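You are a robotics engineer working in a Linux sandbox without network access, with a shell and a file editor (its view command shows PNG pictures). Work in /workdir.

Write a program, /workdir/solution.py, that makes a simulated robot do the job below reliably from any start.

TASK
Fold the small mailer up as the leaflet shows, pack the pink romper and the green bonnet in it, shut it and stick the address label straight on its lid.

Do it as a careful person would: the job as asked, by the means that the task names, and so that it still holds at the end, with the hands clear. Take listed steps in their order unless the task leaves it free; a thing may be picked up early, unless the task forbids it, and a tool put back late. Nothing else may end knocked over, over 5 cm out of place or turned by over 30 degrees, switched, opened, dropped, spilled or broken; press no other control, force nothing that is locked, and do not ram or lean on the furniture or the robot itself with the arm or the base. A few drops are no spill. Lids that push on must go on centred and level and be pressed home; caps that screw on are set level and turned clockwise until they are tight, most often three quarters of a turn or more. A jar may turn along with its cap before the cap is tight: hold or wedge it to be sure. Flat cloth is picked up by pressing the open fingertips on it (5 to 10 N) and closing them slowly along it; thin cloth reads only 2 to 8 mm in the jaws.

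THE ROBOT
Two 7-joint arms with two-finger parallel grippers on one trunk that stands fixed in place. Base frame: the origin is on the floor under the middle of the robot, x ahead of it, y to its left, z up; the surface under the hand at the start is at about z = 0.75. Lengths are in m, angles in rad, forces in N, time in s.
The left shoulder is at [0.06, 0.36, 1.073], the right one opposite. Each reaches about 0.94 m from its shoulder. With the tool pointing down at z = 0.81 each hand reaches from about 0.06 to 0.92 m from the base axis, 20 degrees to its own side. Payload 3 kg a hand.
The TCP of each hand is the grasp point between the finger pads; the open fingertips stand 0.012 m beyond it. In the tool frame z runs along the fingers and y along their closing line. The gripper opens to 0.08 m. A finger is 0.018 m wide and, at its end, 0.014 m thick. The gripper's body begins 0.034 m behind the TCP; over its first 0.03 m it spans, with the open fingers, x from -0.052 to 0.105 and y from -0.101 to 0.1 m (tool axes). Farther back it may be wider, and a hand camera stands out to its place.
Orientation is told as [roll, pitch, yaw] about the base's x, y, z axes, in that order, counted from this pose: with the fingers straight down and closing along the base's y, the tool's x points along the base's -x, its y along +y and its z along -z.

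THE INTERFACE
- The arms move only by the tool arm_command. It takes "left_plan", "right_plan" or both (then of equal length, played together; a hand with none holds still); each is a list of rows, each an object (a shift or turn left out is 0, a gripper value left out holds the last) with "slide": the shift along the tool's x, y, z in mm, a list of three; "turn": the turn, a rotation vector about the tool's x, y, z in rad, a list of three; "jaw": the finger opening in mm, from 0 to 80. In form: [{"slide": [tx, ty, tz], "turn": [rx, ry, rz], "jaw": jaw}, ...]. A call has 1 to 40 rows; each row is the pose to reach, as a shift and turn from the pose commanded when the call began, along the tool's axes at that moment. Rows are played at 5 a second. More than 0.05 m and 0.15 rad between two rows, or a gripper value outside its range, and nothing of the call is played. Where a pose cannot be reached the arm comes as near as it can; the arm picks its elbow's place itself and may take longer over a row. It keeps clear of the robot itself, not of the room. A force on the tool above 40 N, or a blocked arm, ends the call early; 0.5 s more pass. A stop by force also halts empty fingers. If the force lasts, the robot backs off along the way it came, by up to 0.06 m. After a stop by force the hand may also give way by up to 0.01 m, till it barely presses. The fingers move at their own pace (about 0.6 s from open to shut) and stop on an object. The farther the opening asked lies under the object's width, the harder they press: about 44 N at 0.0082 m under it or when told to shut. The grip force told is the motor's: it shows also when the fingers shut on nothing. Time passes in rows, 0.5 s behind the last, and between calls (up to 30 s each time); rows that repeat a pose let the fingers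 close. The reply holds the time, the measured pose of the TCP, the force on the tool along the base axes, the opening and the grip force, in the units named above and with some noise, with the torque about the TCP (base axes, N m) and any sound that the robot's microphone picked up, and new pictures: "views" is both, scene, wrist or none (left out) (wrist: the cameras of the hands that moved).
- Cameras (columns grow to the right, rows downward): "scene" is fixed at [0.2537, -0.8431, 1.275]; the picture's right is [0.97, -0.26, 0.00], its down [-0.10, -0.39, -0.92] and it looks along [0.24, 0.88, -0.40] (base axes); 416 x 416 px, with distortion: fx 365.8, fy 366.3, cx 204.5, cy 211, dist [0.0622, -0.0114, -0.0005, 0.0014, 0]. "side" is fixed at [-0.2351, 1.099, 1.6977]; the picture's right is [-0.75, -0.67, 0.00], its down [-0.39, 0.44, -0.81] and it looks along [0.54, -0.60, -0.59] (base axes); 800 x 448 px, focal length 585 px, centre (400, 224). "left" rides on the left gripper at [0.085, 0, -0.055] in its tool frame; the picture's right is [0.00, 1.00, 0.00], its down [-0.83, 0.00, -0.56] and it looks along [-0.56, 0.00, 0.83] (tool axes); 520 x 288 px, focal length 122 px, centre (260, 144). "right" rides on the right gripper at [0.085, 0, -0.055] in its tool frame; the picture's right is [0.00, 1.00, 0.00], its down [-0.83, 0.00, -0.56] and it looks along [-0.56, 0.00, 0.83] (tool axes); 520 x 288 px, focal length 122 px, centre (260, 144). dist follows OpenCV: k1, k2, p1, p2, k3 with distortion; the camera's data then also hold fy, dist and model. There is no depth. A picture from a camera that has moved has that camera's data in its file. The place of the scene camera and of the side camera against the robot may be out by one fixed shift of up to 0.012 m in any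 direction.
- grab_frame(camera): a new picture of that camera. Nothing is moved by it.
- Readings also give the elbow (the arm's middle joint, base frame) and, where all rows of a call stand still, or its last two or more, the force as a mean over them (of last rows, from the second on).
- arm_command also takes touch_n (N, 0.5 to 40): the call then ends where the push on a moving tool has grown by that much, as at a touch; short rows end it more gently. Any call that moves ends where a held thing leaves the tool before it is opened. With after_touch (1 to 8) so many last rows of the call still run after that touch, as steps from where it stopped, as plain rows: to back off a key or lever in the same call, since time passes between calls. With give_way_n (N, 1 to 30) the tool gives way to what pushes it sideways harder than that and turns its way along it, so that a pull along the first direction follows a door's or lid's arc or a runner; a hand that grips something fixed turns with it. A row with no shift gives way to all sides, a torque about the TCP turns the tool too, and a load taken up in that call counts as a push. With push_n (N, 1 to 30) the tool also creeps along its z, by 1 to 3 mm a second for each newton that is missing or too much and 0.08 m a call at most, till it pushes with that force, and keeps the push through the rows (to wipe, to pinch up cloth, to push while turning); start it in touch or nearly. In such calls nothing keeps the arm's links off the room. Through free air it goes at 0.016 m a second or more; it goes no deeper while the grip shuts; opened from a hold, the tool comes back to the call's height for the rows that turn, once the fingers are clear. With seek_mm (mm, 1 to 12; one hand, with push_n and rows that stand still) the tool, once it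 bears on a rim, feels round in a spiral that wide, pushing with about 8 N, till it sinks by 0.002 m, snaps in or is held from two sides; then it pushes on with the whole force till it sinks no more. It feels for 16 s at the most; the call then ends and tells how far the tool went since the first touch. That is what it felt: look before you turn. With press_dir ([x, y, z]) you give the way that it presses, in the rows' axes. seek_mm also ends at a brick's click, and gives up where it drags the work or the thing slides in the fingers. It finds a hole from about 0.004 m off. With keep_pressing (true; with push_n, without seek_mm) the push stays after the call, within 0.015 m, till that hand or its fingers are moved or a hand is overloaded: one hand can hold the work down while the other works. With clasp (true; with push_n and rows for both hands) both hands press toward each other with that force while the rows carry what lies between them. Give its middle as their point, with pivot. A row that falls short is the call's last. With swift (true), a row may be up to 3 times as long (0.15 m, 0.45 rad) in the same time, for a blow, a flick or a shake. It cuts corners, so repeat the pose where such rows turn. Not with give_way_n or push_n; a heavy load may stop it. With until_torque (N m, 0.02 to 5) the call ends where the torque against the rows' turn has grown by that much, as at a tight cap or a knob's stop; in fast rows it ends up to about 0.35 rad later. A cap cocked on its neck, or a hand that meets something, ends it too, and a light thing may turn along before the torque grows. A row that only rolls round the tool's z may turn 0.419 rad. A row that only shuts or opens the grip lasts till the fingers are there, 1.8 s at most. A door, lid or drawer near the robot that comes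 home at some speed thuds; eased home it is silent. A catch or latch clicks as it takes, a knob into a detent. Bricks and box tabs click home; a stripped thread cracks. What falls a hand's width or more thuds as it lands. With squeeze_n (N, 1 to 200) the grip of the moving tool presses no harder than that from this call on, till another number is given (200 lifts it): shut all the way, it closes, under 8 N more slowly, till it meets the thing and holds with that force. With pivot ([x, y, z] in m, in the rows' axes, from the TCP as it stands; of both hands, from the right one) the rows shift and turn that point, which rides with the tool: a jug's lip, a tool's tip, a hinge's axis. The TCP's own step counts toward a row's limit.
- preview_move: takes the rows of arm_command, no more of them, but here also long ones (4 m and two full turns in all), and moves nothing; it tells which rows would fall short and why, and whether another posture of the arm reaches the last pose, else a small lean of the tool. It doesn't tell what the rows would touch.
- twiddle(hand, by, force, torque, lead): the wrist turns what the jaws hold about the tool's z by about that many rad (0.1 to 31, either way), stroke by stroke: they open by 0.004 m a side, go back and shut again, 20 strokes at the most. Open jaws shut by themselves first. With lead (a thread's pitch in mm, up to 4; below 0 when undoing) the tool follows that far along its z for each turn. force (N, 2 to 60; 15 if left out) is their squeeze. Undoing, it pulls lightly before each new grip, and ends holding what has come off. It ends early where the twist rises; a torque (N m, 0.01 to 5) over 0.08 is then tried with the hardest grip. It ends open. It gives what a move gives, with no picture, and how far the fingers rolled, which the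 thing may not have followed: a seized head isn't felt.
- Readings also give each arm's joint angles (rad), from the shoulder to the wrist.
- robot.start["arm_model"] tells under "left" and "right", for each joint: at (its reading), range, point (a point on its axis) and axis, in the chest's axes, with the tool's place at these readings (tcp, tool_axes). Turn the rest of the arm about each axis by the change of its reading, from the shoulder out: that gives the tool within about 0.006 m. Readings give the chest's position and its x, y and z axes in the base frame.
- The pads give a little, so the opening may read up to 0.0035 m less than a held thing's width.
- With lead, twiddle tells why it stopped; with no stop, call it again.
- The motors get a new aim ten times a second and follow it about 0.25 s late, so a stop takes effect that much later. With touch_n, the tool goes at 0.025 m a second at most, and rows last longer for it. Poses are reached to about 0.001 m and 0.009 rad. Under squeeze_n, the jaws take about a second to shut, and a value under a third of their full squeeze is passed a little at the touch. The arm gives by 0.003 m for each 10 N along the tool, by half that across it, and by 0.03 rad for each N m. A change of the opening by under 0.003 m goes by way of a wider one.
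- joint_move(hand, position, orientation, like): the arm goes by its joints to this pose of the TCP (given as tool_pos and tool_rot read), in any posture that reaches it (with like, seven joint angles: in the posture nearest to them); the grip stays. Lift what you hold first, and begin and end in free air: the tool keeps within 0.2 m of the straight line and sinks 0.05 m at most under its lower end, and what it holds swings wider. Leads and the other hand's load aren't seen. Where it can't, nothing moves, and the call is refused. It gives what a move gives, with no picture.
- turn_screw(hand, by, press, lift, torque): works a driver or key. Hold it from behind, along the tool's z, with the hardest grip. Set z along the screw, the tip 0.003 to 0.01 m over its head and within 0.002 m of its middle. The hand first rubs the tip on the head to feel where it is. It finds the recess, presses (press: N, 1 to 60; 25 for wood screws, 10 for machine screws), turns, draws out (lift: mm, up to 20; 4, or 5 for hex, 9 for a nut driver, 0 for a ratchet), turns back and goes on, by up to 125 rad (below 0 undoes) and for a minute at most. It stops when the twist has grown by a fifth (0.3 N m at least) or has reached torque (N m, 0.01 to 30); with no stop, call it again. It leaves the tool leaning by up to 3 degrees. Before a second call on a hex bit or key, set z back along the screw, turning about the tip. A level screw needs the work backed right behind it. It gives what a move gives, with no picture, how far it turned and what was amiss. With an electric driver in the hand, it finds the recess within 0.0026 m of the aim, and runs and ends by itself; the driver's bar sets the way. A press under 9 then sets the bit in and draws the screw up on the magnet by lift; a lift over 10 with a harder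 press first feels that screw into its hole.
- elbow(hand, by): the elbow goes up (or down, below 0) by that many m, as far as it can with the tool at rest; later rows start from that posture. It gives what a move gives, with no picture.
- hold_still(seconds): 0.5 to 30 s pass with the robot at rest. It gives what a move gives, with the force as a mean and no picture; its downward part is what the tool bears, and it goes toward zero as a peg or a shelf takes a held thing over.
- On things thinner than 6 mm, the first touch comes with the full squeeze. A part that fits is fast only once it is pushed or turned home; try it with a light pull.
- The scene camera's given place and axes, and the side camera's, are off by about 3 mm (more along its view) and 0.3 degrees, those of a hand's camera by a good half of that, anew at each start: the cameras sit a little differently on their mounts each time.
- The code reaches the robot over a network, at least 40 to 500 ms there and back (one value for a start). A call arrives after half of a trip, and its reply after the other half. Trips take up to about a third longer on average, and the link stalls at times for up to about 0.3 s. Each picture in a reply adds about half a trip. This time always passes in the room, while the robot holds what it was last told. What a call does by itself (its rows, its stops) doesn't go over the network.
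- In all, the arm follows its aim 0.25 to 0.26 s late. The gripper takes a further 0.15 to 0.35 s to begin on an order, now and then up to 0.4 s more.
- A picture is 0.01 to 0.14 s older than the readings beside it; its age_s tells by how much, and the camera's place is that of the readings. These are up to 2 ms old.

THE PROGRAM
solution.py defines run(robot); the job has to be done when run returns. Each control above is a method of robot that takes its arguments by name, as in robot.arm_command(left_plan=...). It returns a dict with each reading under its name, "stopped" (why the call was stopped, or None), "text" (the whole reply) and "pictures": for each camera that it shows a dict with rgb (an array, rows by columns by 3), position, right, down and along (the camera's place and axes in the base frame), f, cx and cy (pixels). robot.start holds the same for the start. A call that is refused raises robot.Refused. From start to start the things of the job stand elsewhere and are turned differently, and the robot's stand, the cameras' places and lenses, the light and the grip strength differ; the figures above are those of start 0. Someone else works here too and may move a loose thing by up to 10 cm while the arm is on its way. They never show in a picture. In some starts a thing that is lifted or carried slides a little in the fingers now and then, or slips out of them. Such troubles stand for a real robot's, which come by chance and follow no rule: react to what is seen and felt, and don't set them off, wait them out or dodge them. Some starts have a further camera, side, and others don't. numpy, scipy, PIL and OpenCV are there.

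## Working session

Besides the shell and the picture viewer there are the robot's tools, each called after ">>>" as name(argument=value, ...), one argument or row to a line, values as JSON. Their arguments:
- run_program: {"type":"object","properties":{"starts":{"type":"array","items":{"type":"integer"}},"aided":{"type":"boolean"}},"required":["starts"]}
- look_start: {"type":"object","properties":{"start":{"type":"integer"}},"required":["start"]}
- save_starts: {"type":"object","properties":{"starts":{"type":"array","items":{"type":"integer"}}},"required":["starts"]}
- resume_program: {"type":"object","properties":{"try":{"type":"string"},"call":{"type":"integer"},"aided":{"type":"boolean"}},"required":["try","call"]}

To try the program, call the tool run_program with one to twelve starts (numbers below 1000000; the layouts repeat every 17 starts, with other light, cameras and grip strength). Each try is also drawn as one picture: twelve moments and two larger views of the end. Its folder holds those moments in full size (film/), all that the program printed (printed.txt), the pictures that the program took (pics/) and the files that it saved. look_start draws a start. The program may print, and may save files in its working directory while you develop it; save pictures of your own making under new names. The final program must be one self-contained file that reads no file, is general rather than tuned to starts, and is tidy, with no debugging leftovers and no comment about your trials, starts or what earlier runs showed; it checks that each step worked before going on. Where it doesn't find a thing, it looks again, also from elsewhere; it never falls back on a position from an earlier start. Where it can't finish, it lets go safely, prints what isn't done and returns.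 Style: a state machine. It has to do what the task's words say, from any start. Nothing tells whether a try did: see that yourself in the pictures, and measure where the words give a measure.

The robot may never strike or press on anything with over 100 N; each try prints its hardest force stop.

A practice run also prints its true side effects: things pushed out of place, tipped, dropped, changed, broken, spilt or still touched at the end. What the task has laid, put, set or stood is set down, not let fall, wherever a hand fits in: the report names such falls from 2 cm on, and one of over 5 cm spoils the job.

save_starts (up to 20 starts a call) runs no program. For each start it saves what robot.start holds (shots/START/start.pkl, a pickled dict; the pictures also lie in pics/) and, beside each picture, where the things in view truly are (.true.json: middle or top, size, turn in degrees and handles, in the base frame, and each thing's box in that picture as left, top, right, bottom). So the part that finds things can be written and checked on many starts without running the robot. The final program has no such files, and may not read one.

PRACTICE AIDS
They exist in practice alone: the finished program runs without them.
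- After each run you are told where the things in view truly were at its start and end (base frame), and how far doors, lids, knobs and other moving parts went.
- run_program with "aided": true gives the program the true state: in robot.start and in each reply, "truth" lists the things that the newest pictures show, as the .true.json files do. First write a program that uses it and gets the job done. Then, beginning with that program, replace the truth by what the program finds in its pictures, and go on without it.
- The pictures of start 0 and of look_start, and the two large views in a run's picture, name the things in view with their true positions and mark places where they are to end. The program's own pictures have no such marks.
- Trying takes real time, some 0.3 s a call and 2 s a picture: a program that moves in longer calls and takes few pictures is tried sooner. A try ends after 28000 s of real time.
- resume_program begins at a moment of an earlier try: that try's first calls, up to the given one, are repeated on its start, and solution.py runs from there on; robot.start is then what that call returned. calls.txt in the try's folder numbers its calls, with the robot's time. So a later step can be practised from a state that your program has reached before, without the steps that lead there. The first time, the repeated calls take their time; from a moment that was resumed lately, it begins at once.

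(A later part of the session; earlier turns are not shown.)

```bash
cd /workdir && diff -ru /tmp/src_082 src
```

```text
diff -ru /tmp/src_082/b_arms.py src/b_arms.py
--- /tmp/src_082/b_arms.py	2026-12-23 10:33:18.291432216 +0000
+++ src/b_arms.py	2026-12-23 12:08:01.751085402 +0000
@@ -9,6 +9,10 @@
     """A step did not go as it should."""
 
 
+class Overload(Trouble):
+    """The robot stopped because a hand met too much force."""
+
+
 class Arms:
     """Moves the hands along poses given in `frame`, and reads what they feel."""
 
@@ -90,7 +94,7 @@
             return 'touch'
         if 'left the tool' in stop:
             return 'slip'
-        raise Trouble(stop)
+        raise Overload(stop) if 'passed its limit' in stop else Trouble(stop)
 
     def move_both(self, paths, step=45.0, turn=8.0, settle=0, **options):
         """Plays a path for each hand named, then `settle` rows at rest. Tells whether a touch ended it."""
diff -ru /tmp/src_082/g_paths.py src/g_paths.py
--- /tmp/src_082/g_paths.py	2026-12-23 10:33:18.291545831 +0000
+++ src/g_paths.py	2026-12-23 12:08:01.751710105 +0000
@@ -95,6 +95,11 @@
     return tip_at((-12, y + jaw / 2, z), attitude(), jaw)
 
 
+def curl_sweep(y, z, tilt, jaw):
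+    """The outer finger's pad at `y`, on the side wall. The tilt keeps the inner finger above the curled flap."""
+    return tip_at((-12, y, z), attitude(tilt=tilt), jaw, (0, jaw / 2, 12))
+
+
 def edge_pin(x, z):
     return tip_at((x, 52, z), attitude(lean=5), 40)
 
@@ -104,6 +109,16 @@
     return tip_at((-16, 104.5, z), attitude(-90, -20, 22), 80, (-3.5, 54, 12))
 
 
+def front_press(out, z):
+    """The side of the shut fingers, `out` from where the front wall's outer face should be."""
+    return against(np.array([-HALF_DEPTH - CARD / 2 - out, 0.0, z]), np.array([-1.0, 0.0, 0.0]), attitude(-90, 10))
+
+
+def back_press(out, z):
+    """The far finger's pad, `out` from where the back wall's outer face should be. The other finger clears the lid."""
+    return tip_at((HALF_DEPTH + CARD / 2 + out, 0, z), attitude(-90, -22), 80, (0, 41.3, 12))
+
+
 class Lid:
     """Places on the lid and its flaps. `tip` is how far the lid has come down from upright."""
 
diff -ru /tmp/src_082/h_job.py src/h_job.py
--- /tmp/src_082/h_job.py	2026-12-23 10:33:18.291645530 +0000
+++ src/h_job.py	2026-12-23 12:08:01.752975967 +0000
@@ -8,6 +8,7 @@
 LABEL_GRIP = (-31.5, 30.0)
 GRIP_DEPTH = 10.5
 LABEL_BEND = 10.0       # so far from its middle the label bends, when it is rolled onto the lid
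+CURLED = {'outer': 50, 'top': 57, 'inner': 57}    # how a rolled flap springs back if its tab is not home
 MOST_VISITS = 3
 
 # state: (what it does, the creases that are in doubt when it has failed and by how many degrees)
@@ -30,6 +31,7 @@
     'pick_label': ('take the label', {'lid': 4}),
     'lay_label': ('lay the label on the lid', {'lid': 4}),
     'rub_label': ('rub the label down', {'lid': 4}),
+    'square_walls': ('set the front and back walls square', {'lid': 4}),
 }
 
 
@@ -55,6 +57,7 @@
         self.box = None
         self.middle = self.left_end = 0.0       # the y of the blank as found, and of the free table's left end
         self.put_down = {}                      # hand: how it sets down what it holds
+        self.curled, self.clicked = set(), set()    # the sides whose flap has been rolled, and whose tab has clicked
         self.label_grip = (*LABEL_GRIP, 0.0)    # the jaws' x and y on the label, and their skew
 
     # ---- helpers
@@ -314,35 +317,31 @@
         return 'pack_romper'
 
     def locked(self, side):
-        return self.fold(side, 'outer') > 78
+        return side in self.clicked and self.fold(side, 'outer') > 78
 
     def fold_side(self, side, y):
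         """At `y`, one hand holds the front wall while the other folds the ears in and rolls the side wall over them."""
         if self.locked(side):
             return
-        if self.fold(side, 'inner') > 35:
-            raise Trouble(f'the {SIDE[side]} flap has curled up and cannot be rolled again')
         arms, holder, plan = self.arms, -side, SIDE_PLANS[side]
         arms.move(side, lookout(0, 230, 260))
         self.hold_wall(holder, plan.front)
         self.carry(holder, wall_grip(plan.front), WORK_X, y)
-        if not self.ears_in(side):
-            self.fold_ears(side, plan)
-        self.raise_flap(side, plan)
-        arms.move(holder, *[wall_grip(angle).shifted(z=-4) for angle in (84, 87, 90)], step=4, settle=2)
-        self.expect(front=90)
-        arms.move(side, roller(135, 121, 20), roller(135, 121, 44), roller(135, 121, 70), step=8, settle=2)
-        arms.move(side, roller(121, 120, 70), roller(100, 118, 70), roller(77, 107, 70), step=9, settle=2)
-        if side == RIGHT:
-            self.let_go(holder)
-            self.box.y += 5     # once it is free, the mailer gives way to the hand on its flap
-            self.hold_back_upright(holder)
+        if side in self.curled:
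+            self.catch_curled_flap(side)
+        else:
+            if not self.ears_in(side):
+                self.fold_ears(side, plan)
+            self.raise_flap(side, plan)
+            self.roll_flap(side)
         self.latch(side)
         self.let_go(holder)
         self.expect(side, front=86, back=89, outer=90, top=84, inner=96, front_ear=90, back_ear=90)
         self.look_from_above(side, front=4, back=4, outer=15)
         if not self.locked(side):
-            raise Trouble(f'the {SIDE[side]} wall did not lock')
+            self.clicked.discard(side)
+            self.expect(side, **CURLED)
+            raise Trouble(f'the {SIDE[side]} wall did not stay locked')
         self.expect(side, outer=90)
 
     def ears_in(self, side):
@@ -390,9 +389,38 @@
             (56, 90, 30, 112, -20), (58, 60, 24, 114, -24), (60, 30, 16, 116, -24), (62, 0, 10, 118, -20),
             (72, 0, 0, 118, -14), (80, 0, 0, 120, -14), (90, 0, 0, 120, -14))], step=12, settle=2)
 
+    def roll_flap(self, side):
+        """Opens the jaws astride the upright flap and curls it in over the ears."""
+        arms = self.arms
+        self.hold_front_upright(-side)
+        arms.move(side, roller(135, 121, 20), roller(135, 121, 44), roller(135, 121, 70), step=8, settle=2)
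+        arms.move(side, roller(121, 120, 70), roller(100, 118, 70), roller(77, 107, 70), step=9, settle=2)
+        if side == RIGHT:
+            self.hold_back_upright(-side)
+        arms.move(side, roller(60, 92, 70), roller(52, 70, 70), step=10, settle=2)
+        self.curled.add(side)
+        self.expect(side, **CURLED)
+        arms.move(side, roller(52, 55, 70), step=8)
+
+    def catch_curled_flap(self, side):
+        """Stands a flap that has sprung open up again, and brings the jaws astride it."""
+        arms = self.arms
+        self.hold_front_upright(-side)
+        arms.move(side, curl_sweep(185, 190, 38, 80), curl_sweep(180, 38, 38, 80), settle=1)
+        arms.move(side, curl_sweep(135, 38, 38, 80), curl_sweep(118, 44, 38, 80), step=8, settle=2)
+        if side == RIGHT:
+            self.hold_back_upright(-side)
+        arms.move(side, curl_sweep(112, 48, 30, 72), curl_sweep(112, 54, 0, 60), step=6, turn=5, settle=2)
+
+    def hold_front_upright(self, side):
+        self.arms.move(side, *[wall_grip(angle).shifted(z=-4) for angle in (84, 87, 90)], step=4, settle=2)
+        self.expect(front=90)
+
     def hold_back_upright(self, side):
-        """The first side only locks with the back wall upright, so this hand takes the tuck flap and sets it so."""
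+        """The first side only locks with the back wall upright, so this hand leaves the front wall for the tuck flap."""
         arms, angle = self.arms, self.box.folds['back']
+        self.let_go(side)
+        self.box.y += 5     # once it is free, the mailer gives way to the hand on its flap
         above = tip_at((-30, 90, 250), attitude(-90, 0, 10), 80)
         arms.move(side, above, tuck_grip(angle, 250), tuck_grip(angle), settle=1)
         arms.jaws(side, 0)
@@ -407,24 +435,35 @@
 
     def latch(self, side):
         """Rolls the inner wall down, pinches the side flat and presses till its tab clicks home."""
-        arms = self.arms
+        arms, held = self.arms, self.arms.aimed(-side)
         arms.heard.clear()
-        arms.move(side, roller(60, 92, 70), roller(52, 70, 70), step=10, settle=2)
-        for rest in ((52, 55, 70), (52, 55, 60)), ((54, 40, 60), (54, 40, 54)), ((60, 27, 47),):
+        for rest in ((52, 55, 60),), ((54, 40, 60), (54, 40, 54)), ((60, 27, 47),):
             arms.move(side, *[roller(*step) for step in rest], step=8, settle=2)
         y = 99.5
         for z in (15, 13, 11, 9):
-            arms.move(side, roller(y - 21, 27, 28), step=4, settle=2, squeeze_n=200)
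-            arms.move(side, roller(y, 27, 0), step=4, settle=5)
-            for _ in range(3):
-                drag = arms.force(side)[1]
-                if abs(drag) < 2.5:
-                    break
-                y += 0.6 * drag
-                arms.move(side, roller(y, 27, 0), step=2, settle=3)
-            arms.move(side, settle=2, squeeze_n=8)
-            arms.move(side, roller(y, z, 0), step=2, settle=3)
-            arms.move(side, roller(y, z + 4, 0), roller(y - 15, z + 4, 30), settle=2)
+            try:
+                y = self.pinch_side(side, y)
+                arms.move(side, roller(y, z, 0), step=2, settle=3)
+                arms.move(side, roller(y, z + 4, 0), roller(y - 15, z + 4, 30), settle=2)
+            except Overload:
+                arms.move_both({-side: [held], side: [roller(y - 21, 27, 28)]}, step=4, squeeze_n=200)
             if 'click' in arms.heard:
+                self.clicked.add(side)
                 break
         arms.shift(side, (0, 0, 60), (-20, 60, 130), step=20, squeeze_n=200)
+        if side not in self.clicked:
+            raise Trouble(f"the {SIDE[side]} wall's tab did not click home")
+
+    def pinch_side(self, side, y):
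+        """Pinches the side flat, centres the jaws on it and eases their grip. Tells the y at which it stands."""
+        arms = self.arms
+        arms.move(side, roller(y - 21, 27, 28), step=4, settle=2, squeeze_n=200)
+        arms.move(side, roller(y, 27, 0), step=4, settle=5)
+        for _ in range(3):
+            drag = arms.force(side)[1]
+            if abs(drag) < 2.5:
+                break
+            y += 0.6 * drag
+            arms.move(side, roller(y, 27, 0), step=2, settle=3)
+        arms.move(side, settle=2, squeeze_n=8)
+        return y
diff -ru /tmp/src_082/i_job2.py src/i_job2.py
--- /tmp/src_082/i_job2.py	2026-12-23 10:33:18.291569380 +0000
+++ src/i_job2.py	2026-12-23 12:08:01.753292544 +0000
@@ -140,11 +140,7 @@
         """The right hand pins the mailer. The left pinches the tuck flap, carries it down inside and presses."""
         arms, folds = self.arms, self.box.folds
         lid, tip, rest = Lid(91), folds['back'] + folds['lid'] - 90, folds['tuck']
-        self.park(LEFT)
-        self.park(RIGHT)
-        arms.move(RIGHT, side_pin(190).shifted(-20, 50), side_pin(110).shifted(y=20), side_pin(78), settle=2)
-        arms.move(RIGHT, side_pin(67), step=3)
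-        arms.pin(RIGHT, 24)
+        self.pin_side()
         start = lid.front_finger(tip, rest, -25, 14)
         arms.move(LEFT, start.shifted(-20, 30, 70), start.shifted(0, 0, 25), start, settle=2)
         arms.move(LEFT, *[lid.front_finger(*step, -25) for step in (
@@ -160,14 +156,25 @@
         arms.wait(30)
         arms.unpin(LEFT)
         arms.shift(LEFT, (0, 0, 25), (0, 20, 110), step=20)
-        arms.unpin(RIGHT)
-        arms.shift(RIGHT, (0, 20, 30), (0, 50, 110))
+        self.unpin_side()
         self.expect(back=90, lid=91, tuck=88)
         self.look_from_above(front=3, lid=8)
         if self.lid_gap() > 14:
             raise Trouble('the lid did not stay shut')
         return 'pick_label'
 
+    def pin_side(self):
+        arms = self.arms
+        self.park(LEFT)
+        self.park(RIGHT)
+        arms.move(RIGHT, side_pin(190).shifted(-20, 50), side_pin(110).shifted(y=20), side_pin(78), settle=2)
+        arms.move(RIGHT, side_pin(67), step=3)
+        arms.pin(RIGHT, 24)
+
+    def unpin_side(self):
+        self.arms.unpin(RIGHT)
+        self.arms.shift(RIGHT, (0, 20, 30), (0, 50, 110))
+
     def lid_gap(self):
         return max(0.0, LID * cos(self.box.folds['back'] + self.box.folds['lid'] - 90))
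 
@@ -281,6 +288,20 @@
             arms.move(LEFT, settle=4, push_n=9)
             arms.shift(LEFT, (0, 0, 18))
         arms.shift(LEFT, (0, 30, 100))
+        if not self.label_on_lid():
+            raise Trouble('the label has come off the lid')
+        return 'square_walls'
+
+    def square_walls(self):
+        """Shutting and pressing spread the back and front walls a little; this sets them upright again."""
+        arms = self.arms
+        self.pin_side()
+        for press in back_press, front_press:
+            arms.move(LEFT, press(26, 150), press(26, 100), settle=1)
+            arms.move(LEFT, press(24, 54), press(13, 54), step=12)
+            arms.move(LEFT, press(-2.5, 54), step=1.5, settle=2, touch_n=6)
+            arms.move(LEFT, press(15, 57), press(15, 150), step=20)
+        self.unpin_side()
         label = self.label_on_lid()
         if not label or self.lid_gap() > 14:
             raise Trouble('the label or the lid has come up again')
```

```bash
cd /workdir && cat src/h_job.py
```

```text
# ------------------------------------------------------------------------------------------------------ the job

FINGER_ROOM = 189.0     # nearer than this, a finger below the table top meets the robot
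WORK_X = 555.0          # where both arms have room to fold the sides
FRONT_REST = 82.0       # the angle to which the creased front wall springs back
LID_TOP = 67.5
LABEL_HEIGHT = 75.0
LABEL_GRIP = (-31.5, 30.0)
GRIP_DEPTH = 10.5
LABEL_BEND = 10.0       # so far from its middle the label bends, when it is rolled onto the lid
CURLED = {'outer': 50, 'top': 57, 'inner': 57}    # how a rolled flap springs back if its tab is not home
MOST_VISITS = 3

# state: (what it does, the creases that are in doubt when it has failed and by how many degrees)
STATES = {
    'survey': ('find the flat mailer', None),
    'overhang': ("slide the blank to the table's edge", {}),
    'crease_back': ('crease the back wall', {'floor': 15, 'back': 15}),
    'raise_front': ('fold the front wall up', {'floor': 15, 'front': 40}),
    'push_in': ('push the blank back in', {'floor': 15}),
    'raise_back': ('fold the back wall up', {'floor': 15, 'front': 6, 'back': 25}),
    'fold_right': ('fold and lock the right wall', {'front': 6, 'back': 6, 'right front ear': 40, 'right back ear': 40,
                                                    'right outer': 30, 'right top': 20, 'right inner': 20}),
    'fold_left': ('fold and lock the left wall', {'front': 6, 'back': 6, 'left front ear': 40, 'left back ear': 40,
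                                                  'left outer': 30, 'left top': 20, 'left inner': 20}),
    'pack_romper': ('pack the romper', {'front': 3, 'back': 3}),
    'pack_bonnet': ('pack the bonnet', {'front': 3, 'back': 3}),
    'crease_flaps': ('fold the tuck flap and the left wing', {'lid': 6, 'tuck': 30, 'left wing': 40}),
    'crease_right_wing': ('fold the right wing', {'lid': 6, 'right wing': 40}),
    'shut': ('shut the lid', {'lid': 40, 'tuck': 15}),
    'pick_label': ('take the label', {'lid': 4}),
    'lay_label': ('lay the label on the lid', {'lid': 4}),
    'rub_label': ('rub the label down', {'lid': 4}),
    'square_walls': ('set the front and back walls square', {'lid': 4}),
}


class SidePlan(NamedTuple):
    """How a side is folded: the front wall's angle in the holding hand, the back wall's angle and how much it
    yields, and the line and angle of the roll that lifts the flap off the table."""
    front: float
    back: float
    give: float
    pivot: float
    roll: float


SIDE_PLANS = {RIGHT: SidePlan(78, 80, 1.0, 238, 13.5), LEFT: SidePlan(83, 84, 0.4, 104, 20.5)}


class Job:
    """The state machine. Each state checks its own result and returns the name of the next, or raises Trouble."""

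    def __init__(self, robot):
        self.arms = Arms(robot)
        self.eyes = Eyes(robot, self.arms)
        self.box = None
        self.middle = self.left_end = 0.0       # the y of the blank as found, and of the free table's left end
        self.put_down = {}                      # hand: how it sets down what it holds
        self.curled, self.clicked = set(), set()    # the sides whose flap has been rolled, and whose tab has clicked
        self.label_grip = (*LABEL_GRIP, 0.0)    # the jaws' x and y on the label, and their skew

    # ---- helpers

    def place_box(self, box):
        self.box = self.arms.frame = box

    def expect(self, side=None, **folds):
        self.box.folds.update(self.named(side, folds))

    def fold(self, side, name):
        return self.box.folds[f'{SIDE[side]} {name}']

    @staticmethod
    def named(side, folds):
        prefix = SIDE[side] + ' ' if side else ''
        return {name if name in PANELS else prefix + name.replace('_', ' '): value for name, value in folds.items()}

    def look(self, side=None, **uncertain):
        """Finds the mailer anew. The creases named are uncertain by so many degrees."""
        self.place_box(self.eyes.mailer(self.box, self.eyes.views(*ALL_CAMERAS), self.named(side, uncertain)))

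    def park(self, side):
        """Brings a hand up beside the mailer, with its elbow up."""
        self.arms.home(side, HOME.shifted(y=max(side * self.box.y, side * self.box.y / 2)))

    def look_from_above(self, side=None, **uncertain):
        self.arms.frame = self.box
        for hand in self.arms.inmost_first():
            self.park(hand)
        x = max(-20.0, 370 - self.box.x)
        self.arms.move_both({hand: [lookout(x, 190, 215)] for hand in SIDE}, settle=2)
        self.look(side, **uncertain)

    def hold_wall(self, side, angle, radius=38.0, y=70.0, tilt=10.0, jaw=36):
        """Takes the front wall between the fingers and brings it to `angle`."""
        arms, now = self.arms, self.box.folds['front']
        arms.move(side, wall_grip(now, 160, y, tilt).shifted(x=-10).opened(jaw), wall_grip(now, 78, y, tilt))
        arms.move(side, wall_grip(now, radius, y, tilt), step=15, settle=1)
        arms.jaws(side, 0)
        arms.move(side, wall_grip(angle, radius, y, tilt), step=4, settle=1)
        if not 1.5 < arms.width(side) < 4.5:
            raise Trouble('the front wall is not between the fingers')
        self.expect(front=angle)
        self.put_down[side] = partial(self.let_go_wall, side, radius, y, tilt, max(22, jaw - 6))

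    def let_go_wall(self, side, radius, y, tilt, jaw):
        arms, angle = self.arms, self.box.folds['front']
        pose = wall_grip(angle, radius, y, tilt)
        arms.move(side, pose, pose.opened(jaw), step=20)
        arms.move(side, wall_grip(angle, 82, y, tilt), wall_grip(angle, 150, y, tilt).shifted(x=-15), step=30)

    def let_go(self, side):
        self.put_down.pop(side)()

    def carry(self, side, grip, x, y):
        """Slides the mailer, held by its front wall, to a new place and presses it down. The other hand looks at it."""
        arms = self.arms
        arms.shift(side, (0, 0, 2))
        self.place_box(Mailer(x, y, 0.0, self.box.folds))
        arms.move(side, grip.shifted(z=2), step=20, turn=4)
        arms.move(side, grip.shifted(z=-4), step=2, settle=2)
        arms.move(-side, lookout(-20, 200, 200), settle=2)
        self.look(back=4)
        self.park(-side)

    # ---- finding the blank

    def survey(self):
        arms, eyes = self.arms, self.eyes
        arms.frame = BASE
        for side in arms.inmost_first():
            arms.home(side)
        for x in (470, 600, 380):
            arms.move_both({side: [lookout(x, 170, 260)] for side in SIDE}, settle=2)
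            views = eyes.views('left', 'right')
            blank = eyes.blank(views)
            if blank:
                break
        else:
            raise Trouble('the flat mailer is not to be seen')
        self.place_box(blank)
        arms.move_both({side: [lookout(20, 170, 170)] for side in SIDE}, settle=2)
        views += eyes.views(*ALL_CAMERAS)
        arms.move_both({side: [tip_at((70, 200, 150), attitude(60, -10))] for side in SIDE}, settle=2)
        views += eyes.views('left', 'right')
        self.place_box(eyes.calibrate(blank, views))
        eyes.table_edge = find_table_edge(views[:4], self.box)
        if not eyes.table_edge:
            raise Trouble("the table's front edge is not to be seen")
        self.middle, self.left_end = self.box.y, find_left_end(views, WORK_X, self.box.y)
        return 'overhang'

    # ---- the front and back walls

    def overhang(self):
        """Slides the blank till its front edge stands out over the table's, where a finger can get under it."""
        arms, edge = self.arms, self.eyes.table_edge
        depth = 0.8
        for _ in range(5):
            start = self.box
            inward, along, _ = edge.from_base(start.origin)
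            room = edge.to_base((0, along + 105 * self.pusher(), 0))[0] - FINGER_ROOM
            wanted = float(np.clip(room, 10, 15))
            if 8.5 < -FRONT_EDGE - inward < wanted + 2.5 and abs(start.yaw - edge.yaw) < 2:
                return 'crease_back'
            x, y, _ = edge.to_base((-FRONT_EDGE - wanted, along, 0))
            way = 1 if start.x > x - 2 else -1
            arms.move_both({side: [flap_hook(way, 9, 130), flap_hook(way, 9, 30)] for side in SIDE}, settle=2)
            self.look()
            if np.linalg.norm(self.box.origin - start.origin) < 4:
                self.slide_blank(way, Mailer(x, y, edge.yaw, start.folds), depth)
                depth = 0.3
            arms.move_both({side: [arms.aimed(side).shifted(4 * way, 0, 3), arms.aimed(side).shifted(45, 0, 130)]
                            for side in SIDE}, settle=2)
            self.look()
        raise Trouble("the blank will not stay at the table's edge")

    def slide_blank(self, way, goal, z):
        """Both hands set their fingertips, `z` above the table, at the side flaps' edges and draw the blank along."""
        arms, start = self.arms, self.box
        arms.move_both({side: [flap_hook(way, 9, 6)] for side in SIDE}, step=12, settle=1)
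        arms.move_both({side: [flap_hook(way, 9, z)] for side in SIDE}, step=1)
        self.place_box(goal)
        begin = {side: goal.pose_from_base(side, start.pose_to_base(side, flap_hook(way, 0, z))) for side in SIDE}
        arms.move_both({side: [begin[side], flap_hook(way, 0, z)] for side in SIDE}, step=4, settle=2)

    def touch_front_edge(self, side, crease):
        """Brings the finger up to the blank's front edge and tells how far that lies from where it was expected."""
        arms, pose = self.arms, front_push(crease, 0, 14)
        arms.move(side, pose.shifted(x=-4), step=15)
        if not arms.move(side, pose.shifted(x=5), step=1, touch_n=2):
            raise Trouble("the blank's front edge was not felt")
        return arms.actual(side).tcp[0] - pose.tcp[0]

    def pusher(self):
        return RIGHT if self.box.y > 20 else LEFT

    def crease_back(self):
        """Pins the back wall and lifts all that lies before it, so that the lid will stand clear of the table."""
        if self.box.folds['back'] > 18:
            return 'raise_front'
        arms, pusher = self.arms, self.pusher()
        start = front_push(HALF_DEPTH, 0, 14)
        arms.move_both({pusher: [start.shifted(0, 0, 110), start.shifted(-14, 0, 50), start.shifted(-14, 0, 25)],
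                        -pusher: [floor_pin(100, 110, -25), floor_pin(100, 60, -25), floor_pin(100, 8, -25)]})
        arms.move(-pusher, floor_pin(100, -2, -25), floor_pin(97, -2, -25), step=2)
        arms.pin(-pusher, 24)
        off = self.touch_front_edge(pusher, HALF_DEPTH)

        def lifted(angle, depth=10, firm=0.0):
            return front_push(HALF_DEPTH, angle, depth).shifted(x=off + firm)
        arms.move(pusher, *[lifted(angle, depth, 1.5) for angle, depth in (
            (2, 12), (5, 11), (10, 10), (17, 10), (25, 10))], step=8)
        arms.move(pusher, *[lifted(angle, 10, 1) for angle in range(32, 73, 8)], step=15, settle=2)
        arms.move(pusher, lifted(60), lifted(48), lifted(36), lifted(28, 10, -20), step=25)
        arms.unpin(-pusher)
        arms.move(-pusher, floor_pin(80, 90, -30), settle=2)
        self.expect(floor=30, back=30)
        self.look(floor=10, back=10)
        if self.box.folds['back'] < 18:
            raise Trouble('the back crease did not take')
        return 'raise_front'

    def raise_front(self):
        """Pins the floor and folds the front wall far past upright, because card springs back."""
        if self.box.folds['front'] > 55:
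            return 'push_in'
        arms, pusher = self.arms, self.pusher()
        start = front_push(-HALF_DEPTH, 0, 14)

        def rocking(angle):
            return floor_pin(HALF_DEPTH - 34.5 * cos(angle) + 2.5 * sin(angle),
                             1.25 + 34.5 * sin(angle) + 1.25 * cos(angle), -30)
        arms.move_both({-pusher: [floor_pin(80, 70, -30), floor_pin(35, 60, -30), rocking(50)],
                        pusher: [start.shifted(-14, 0, 95), start.shifted(-18, 0, 50), start.shifted(-14, 0, 25)]})
        arms.move(-pusher, rocking(30), rocking(15), rocking(5), step=6)
        arms.move(-pusher, floor_pin(14, -2, -30), floor_pin(11, -2, -30), step=2)
        arms.pin(-pusher, 24)
        self.expect(floor=0)
        self.look()
        off = self.touch_front_edge(pusher, -HALF_DEPTH)

        def face(angle, radius=56):
            return front_push(-HALF_DEPTH, angle, 0, radius).shifted(x=off)
        arms.move(pusher, *[front_push(-HALF_DEPTH, angle, depth).shifted(x=off + firm) for angle, depth, firm in
                            ((5, 13, 1.5), (12, 11, 1.5), (25, 9, 1.5), (45, 8, 0.5), (60, 8, 0))], step=4)
        arms.move(pusher, *[face(angle) for angle in (75, 90, 103, 115, 128, 140)], step=8, settle=2)
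        arms.wait(22)
        arms.move(pusher, face(115), face(95), face(70), face(70, 110), step=20)
        arms.shift(pusher, (0, 50, 50))
        arms.unpin(-pusher)
        arms.shift(-pusher, (5, 0, 50), (30, 0, 150), step=25)
        self.expect(front=FRONT_REST, floor=self.box.folds['back'])
        self.look_from_above(floor=15, front=8)
        if self.box.folds['front'] < 45:
            raise Trouble('the front wall did not come up')
        self.expect(front=FRONT_REST)
        return 'push_in'

    def push_in(self):
        """Pushes the blank back from the table's edge, to where both arms have room."""
        arms, pusher = self.arms, self.pusher()
        goal = min(500.0, self.eyes.table_edge.x + 268)
        way = goal - self.box.x
        if way > 10:
            arms.shift(-pusher, (0, 50, 0))
            arms.move(pusher, front_nudge(-70, 150), front_nudge(-70, 80), front_nudge(-60, 54))
            arms.move(pusher, front_nudge(way - 36, 54), step=10, settle=1)
            arms.shift(pusher, (-15, 0, 10), (-25, 30, 140))
            self.box.x = goal
            self.look_from_above(floor=15)
            if self.box.x < goal - 25:
                raise Trouble('the blank did not slide in')
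        return 'raise_back'

    def raise_back(self):
        """Pins the left flap and pushes the back wall far past upright, by the lid's far end."""
        if self.box.folds['back'] > 73:
            return 'fold_right'
        arms, y = self.arms, float(np.interp(self.box.y, (-100, -50, 0, 100), (-25, 0, 0, 35)))
        arms.move(LEFT, flap_pin(0).shifted(90, 10, 150), flap_pin(45))
        arms.move(LEFT, flap_pin(30), flap_pin(15), flap_pin(4), step=10)
        arms.move(LEFT, flap_pin(0).shifted(z=-2), step=2)
        arms.pin(LEFT, 26)
        self.expect(floor=0)
        self.look(front=6, back=6)
        if self.box.folds['front'] < 65:
            raise Trouble('the front wall did not stay up')
        rest, lean = self.box.folds['back'], 8
        arms.move(RIGHT, tip_at((150, 90, 230), attitude(), 0), back_push(rest + 14, 0, 250, y, lean),
                  back_push(rest - 4, 20, 228, y, lean))
        arms.move(RIGHT, *[back_push(angle, 20, 217.5, y, lean) for angle in np.linspace(rest - 1, 84, 8)],
                  *[back_push(angle, 0, 196, y) for angle in (92, 100, 108, 116, 124, 132, 138)], step=25)
        arms.move(RIGHT, back_push(144, 0, 196, y), step=8, settle=2)
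        arms.wait(25)
        arms.move(RIGHT, *[back_push(angle, 0, radius, y) for angle, radius in (
            (130, 196), (115, 196), (100, 198), (88, 204), (79, 215), (76, 270))], step=30)
        arms.shift(RIGHT, (0, 130, 20))
        arms.unpin(LEFT)
        arms.shift(LEFT, (10, 10, 40), (80, 30, 150))
        self.expect(back=79)
        self.look_from_above(front=4, back=8)
        if self.box.folds['back'] < 73:
            raise Trouble('the back wall did not stay up')
        return 'fold_right'

    # ---- the side walls

    def fold_right(self):
        self.fold_side(RIGHT, min(self.middle + 30, self.left_end - 260, 85))
        return 'fold_left'

    def fold_left(self):
        y = float(np.clip(min(-40, self.left_end - 315), self.middle - 45, self.middle))
        self.fold_side(LEFT, max(y, -115))
        return 'pack_romper'

    def locked(self, side):
        return side in self.clicked and self.fold(side, 'outer') > 78

    def fold_side(self, side, y):
        """At `y`, one hand holds the front wall while the other folds the ears in and rolls the side wall over them."""
        if self.locked(side):
            return
        arms, holder, plan = self.arms, -side, SIDE_PLANS[side]
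        arms.move(side, lookout(0, 230, 260))
        self.hold_wall(holder, plan.front)
        self.carry(holder, wall_grip(plan.front), WORK_X, y)
        if side in self.curled:
            self.catch_curled_flap(side)
        else:
            if not self.ears_in(side):
                self.fold_ears(side, plan)
            self.raise_flap(side, plan)
            self.roll_flap(side)
        self.latch(side)
        self.let_go(holder)
        self.expect(side, front=86, back=89, outer=90, top=84, inner=96, front_ear=90, back_ear=90)
        self.look_from_above(side, front=4, back=4, outer=15)
        if not self.locked(side):
            self.clicked.discard(side)
            self.expect(side, **CURLED)
            raise Trouble(f'the {SIDE[side]} wall did not stay locked')
        self.expect(side, outer=90)

    def ears_in(self, side):
        return min(self.fold(side, 'front ear'), self.fold(side, 'back ear')) > 55

    def fold_ears(self, side, plan):
        arms, path = self.arms, front_ear_path(plan.front)
        arms.move(side, path[0].shifted(-10, 60, 200), path[0].shifted(-10, 0, 70), path[0])
        arms.move(side, *path[1:], step=8, settle=2)
        arms.wait(18)
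        arms.shift(side, (10, 25, 0), (10, 50, 20), (10, 70, 100), step=25)
        low, high = back_ear_paths(plan.back, plan.give)
        arms.move(side, low[0].shifted(-30, 20, 110), low[0].shifted(0, 10, 30), *low[:2])
        arms.move(side, *low[2:], step=8, settle=2)
        arms.wait(6)
        arms.shift(side, (5, 25, 8), (5, 55, 30), (-20, 80, 100), step=25)
        self.park(side)
        arms.move(side, high[0].shifted(-30, 15, 90), high[0].shifted(-8, 8, 25), *high[:2])
        arms.move(side, *high[2:], step=8, settle=2)
        arms.wait(18)
        arms.shift(side, (-3, 22, 0), (-8, 45, 12), (-35, 70, 100), step=25, settle=2)
        self.expect(side, front_ear=83, back_ear=83)
        self.look(side, back=5, front_ear=15, back_ear=15)
        if not self.ears_in(side):
            raise Trouble(f'a {SIDE[side]} ear did not stay in')

    def raise_flap(self, side, plan):
        """The holding hand rolls the mailer till the flap is off the table, and lowers it onto the other's fingers."""
        arms, holder, held = self.arms, -side, wall_grip(plan.front)
        inmost = (plan.pivot + 241) * cos(plan.roll) - plan.pivot - 20

        def rolled(*shares):
            return [held.turned(rot('x', -plan.roll * share), np.array([0, plan.pivot, 0])) for share in shares]
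        arms.move_both({holder: rolled(0, 0.25, 0.5, 0.75, 1), side: [scoop(245, 170)]}, step=20)
        arms.move(side, scoop(245, 80))
        arms.move(side, scoop(inmost, 80), step=12, settle=1)
        arms.move_both({holder: rolled(*np.linspace(5 / 6, 0, 6)) + [held.shifted(z=-4)],
                        side: [scoop(min(y, inmost), 80) for y in (207, 205, 202, 197, 191, 184, 182)]},
                       step=12, settle=2)
        self.expect(side, outer=40, top=7, inner=6)
        self.look(side, outer=20)
        if self.fold(side, 'outer') < 25:
            raise Trouble(f'the {SIDE[side]} flap slipped off the fingers')
        arms.move(side, *[under_flap(*step) for step in (
            (56, 90, 30, 112, -20), (58, 60, 24, 114, -24), (60, 30, 16, 116, -24), (62, 0, 10, 118, -20),
            (72, 0, 0, 118, -14), (80, 0, 0, 120, -14), (90, 0, 0, 120, -14))], step=12, settle=2)

    def roll_flap(self, side):
        """Opens the jaws astride the upright flap and curls it in over the ears."""
        arms = self.arms
        self.hold_front_upright(-side)
        arms.move(side, roller(135, 121, 20), roller(135, 121, 44), roller(135, 121, 70), step=8, settle=2)
        arms.move(side, roller(121, 120, 70), roller(100, 118, 70), roller(77, 107, 70), step=9, settle=2)
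        if side == RIGHT:
            self.hold_back_upright(-side)
        arms.move(side, roller(60, 92, 70), roller(52, 70, 70), step=10, settle=2)
        self.curled.add(side)
        self.expect(side, **CURLED)
        arms.move(side, roller(52, 55, 70), step=8)

    def catch_curled_flap(self, side):
        """Stands a flap that has sprung open up again, and brings the jaws astride it."""
        arms = self.arms
        self.hold_front_upright(-side)
        arms.move(side, curl_sweep(185, 190, 38, 80), curl_sweep(180, 38, 38, 80), settle=1)
        arms.move(side, curl_sweep(135, 38, 38, 80), curl_sweep(118, 44, 38, 80), step=8, settle=2)
        if side == RIGHT:
            self.hold_back_upright(-side)
        arms.move(side, curl_sweep(112, 48, 30, 72), curl_sweep(112, 54, 0, 60), step=6, turn=5, settle=2)

    def hold_front_upright(self, side):
        self.arms.move(side, *[wall_grip(angle).shifted(z=-4) for angle in (84, 87, 90)], step=4, settle=2)
        self.expect(front=90)

    def hold_back_upright(self, side):
        """The first side only locks with the back wall upright, so this hand leaves the front wall for the tuck flap."""
        arms, angle = self.arms, self.box.folds['back']
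        self.let_go(side)
        self.box.y += 5     # once it is free, the mailer gives way to the hand on its flap
        above = tip_at((-30, 90, 250), attitude(-90, 0, 10), 80)
        arms.move(side, above, tuck_grip(angle, 250), tuck_grip(angle), settle=1)
        arms.jaws(side, 0)
        if arms.width(side) < 1.5:
            raise Trouble('the tuck flap is not between the fingers')
        arms.move(side, *[tuck_grip(step).shifted(z=-1) for step in np.linspace(angle, 92, 5)[1:]], step=10, settle=2)
        self.put_down[side] = partial(self.let_go_tuck, side)

    def let_go_tuck(self, side):
        self.arms.jaws(side, 60)
        self.arms.shift(side, (0, 0, 45), (-60, 80, 45))

    def latch(self, side):
        """Rolls the inner wall down, pinches the side flat and presses till its tab clicks home."""
        arms, held = self.arms, self.arms.aimed(-side)
        arms.heard.clear()
        for rest in ((52, 55, 60),), ((54, 40, 60), (54, 40, 54)), ((60, 27, 47),):
            arms.move(side, *[roller(*step) for step in rest], step=8, settle=2)
        y = 99.5
        for z in (15, 13, 11, 9):
            try:
                y = self.pinch_side(side, y)
                arms.move(side, roller(y, z, 0), step=2, settle=3)
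                arms.move(side, roller(y, z + 4, 0), roller(y - 15, z + 4, 30), settle=2)
            except Overload:
                arms.move_both({-side: [held], side: [roller(y - 21, 27, 28)]}, step=4, squeeze_n=200)
            if 'click' in arms.heard:
                self.clicked.add(side)
                break
        arms.shift(side, (0, 0, 60), (-20, 60, 130), step=20, squeeze_n=200)
        if side not in self.clicked:
            raise Trouble(f"the {SIDE[side]} wall's tab did not click home")

    def pinch_side(self, side, y):
        """Pinches the side flat, centres the jaws on it and eases their grip. Tells the y at which it stands."""
        arms = self.arms
        arms.move(side, roller(y - 21, 27, 28), step=4, settle=2, squeeze_n=200)
        arms.move(side, roller(y, 27, 0), step=4, settle=5)
        for _ in range(3):
            drag = arms.force(side)[1]
            if abs(drag) < 2.5:
                break
            y += 0.6 * drag
            arms.move(side, roller(y, 27, 0), step=2, settle=3)
        arms.move(side, settle=2, squeeze_n=8)
        return y
```

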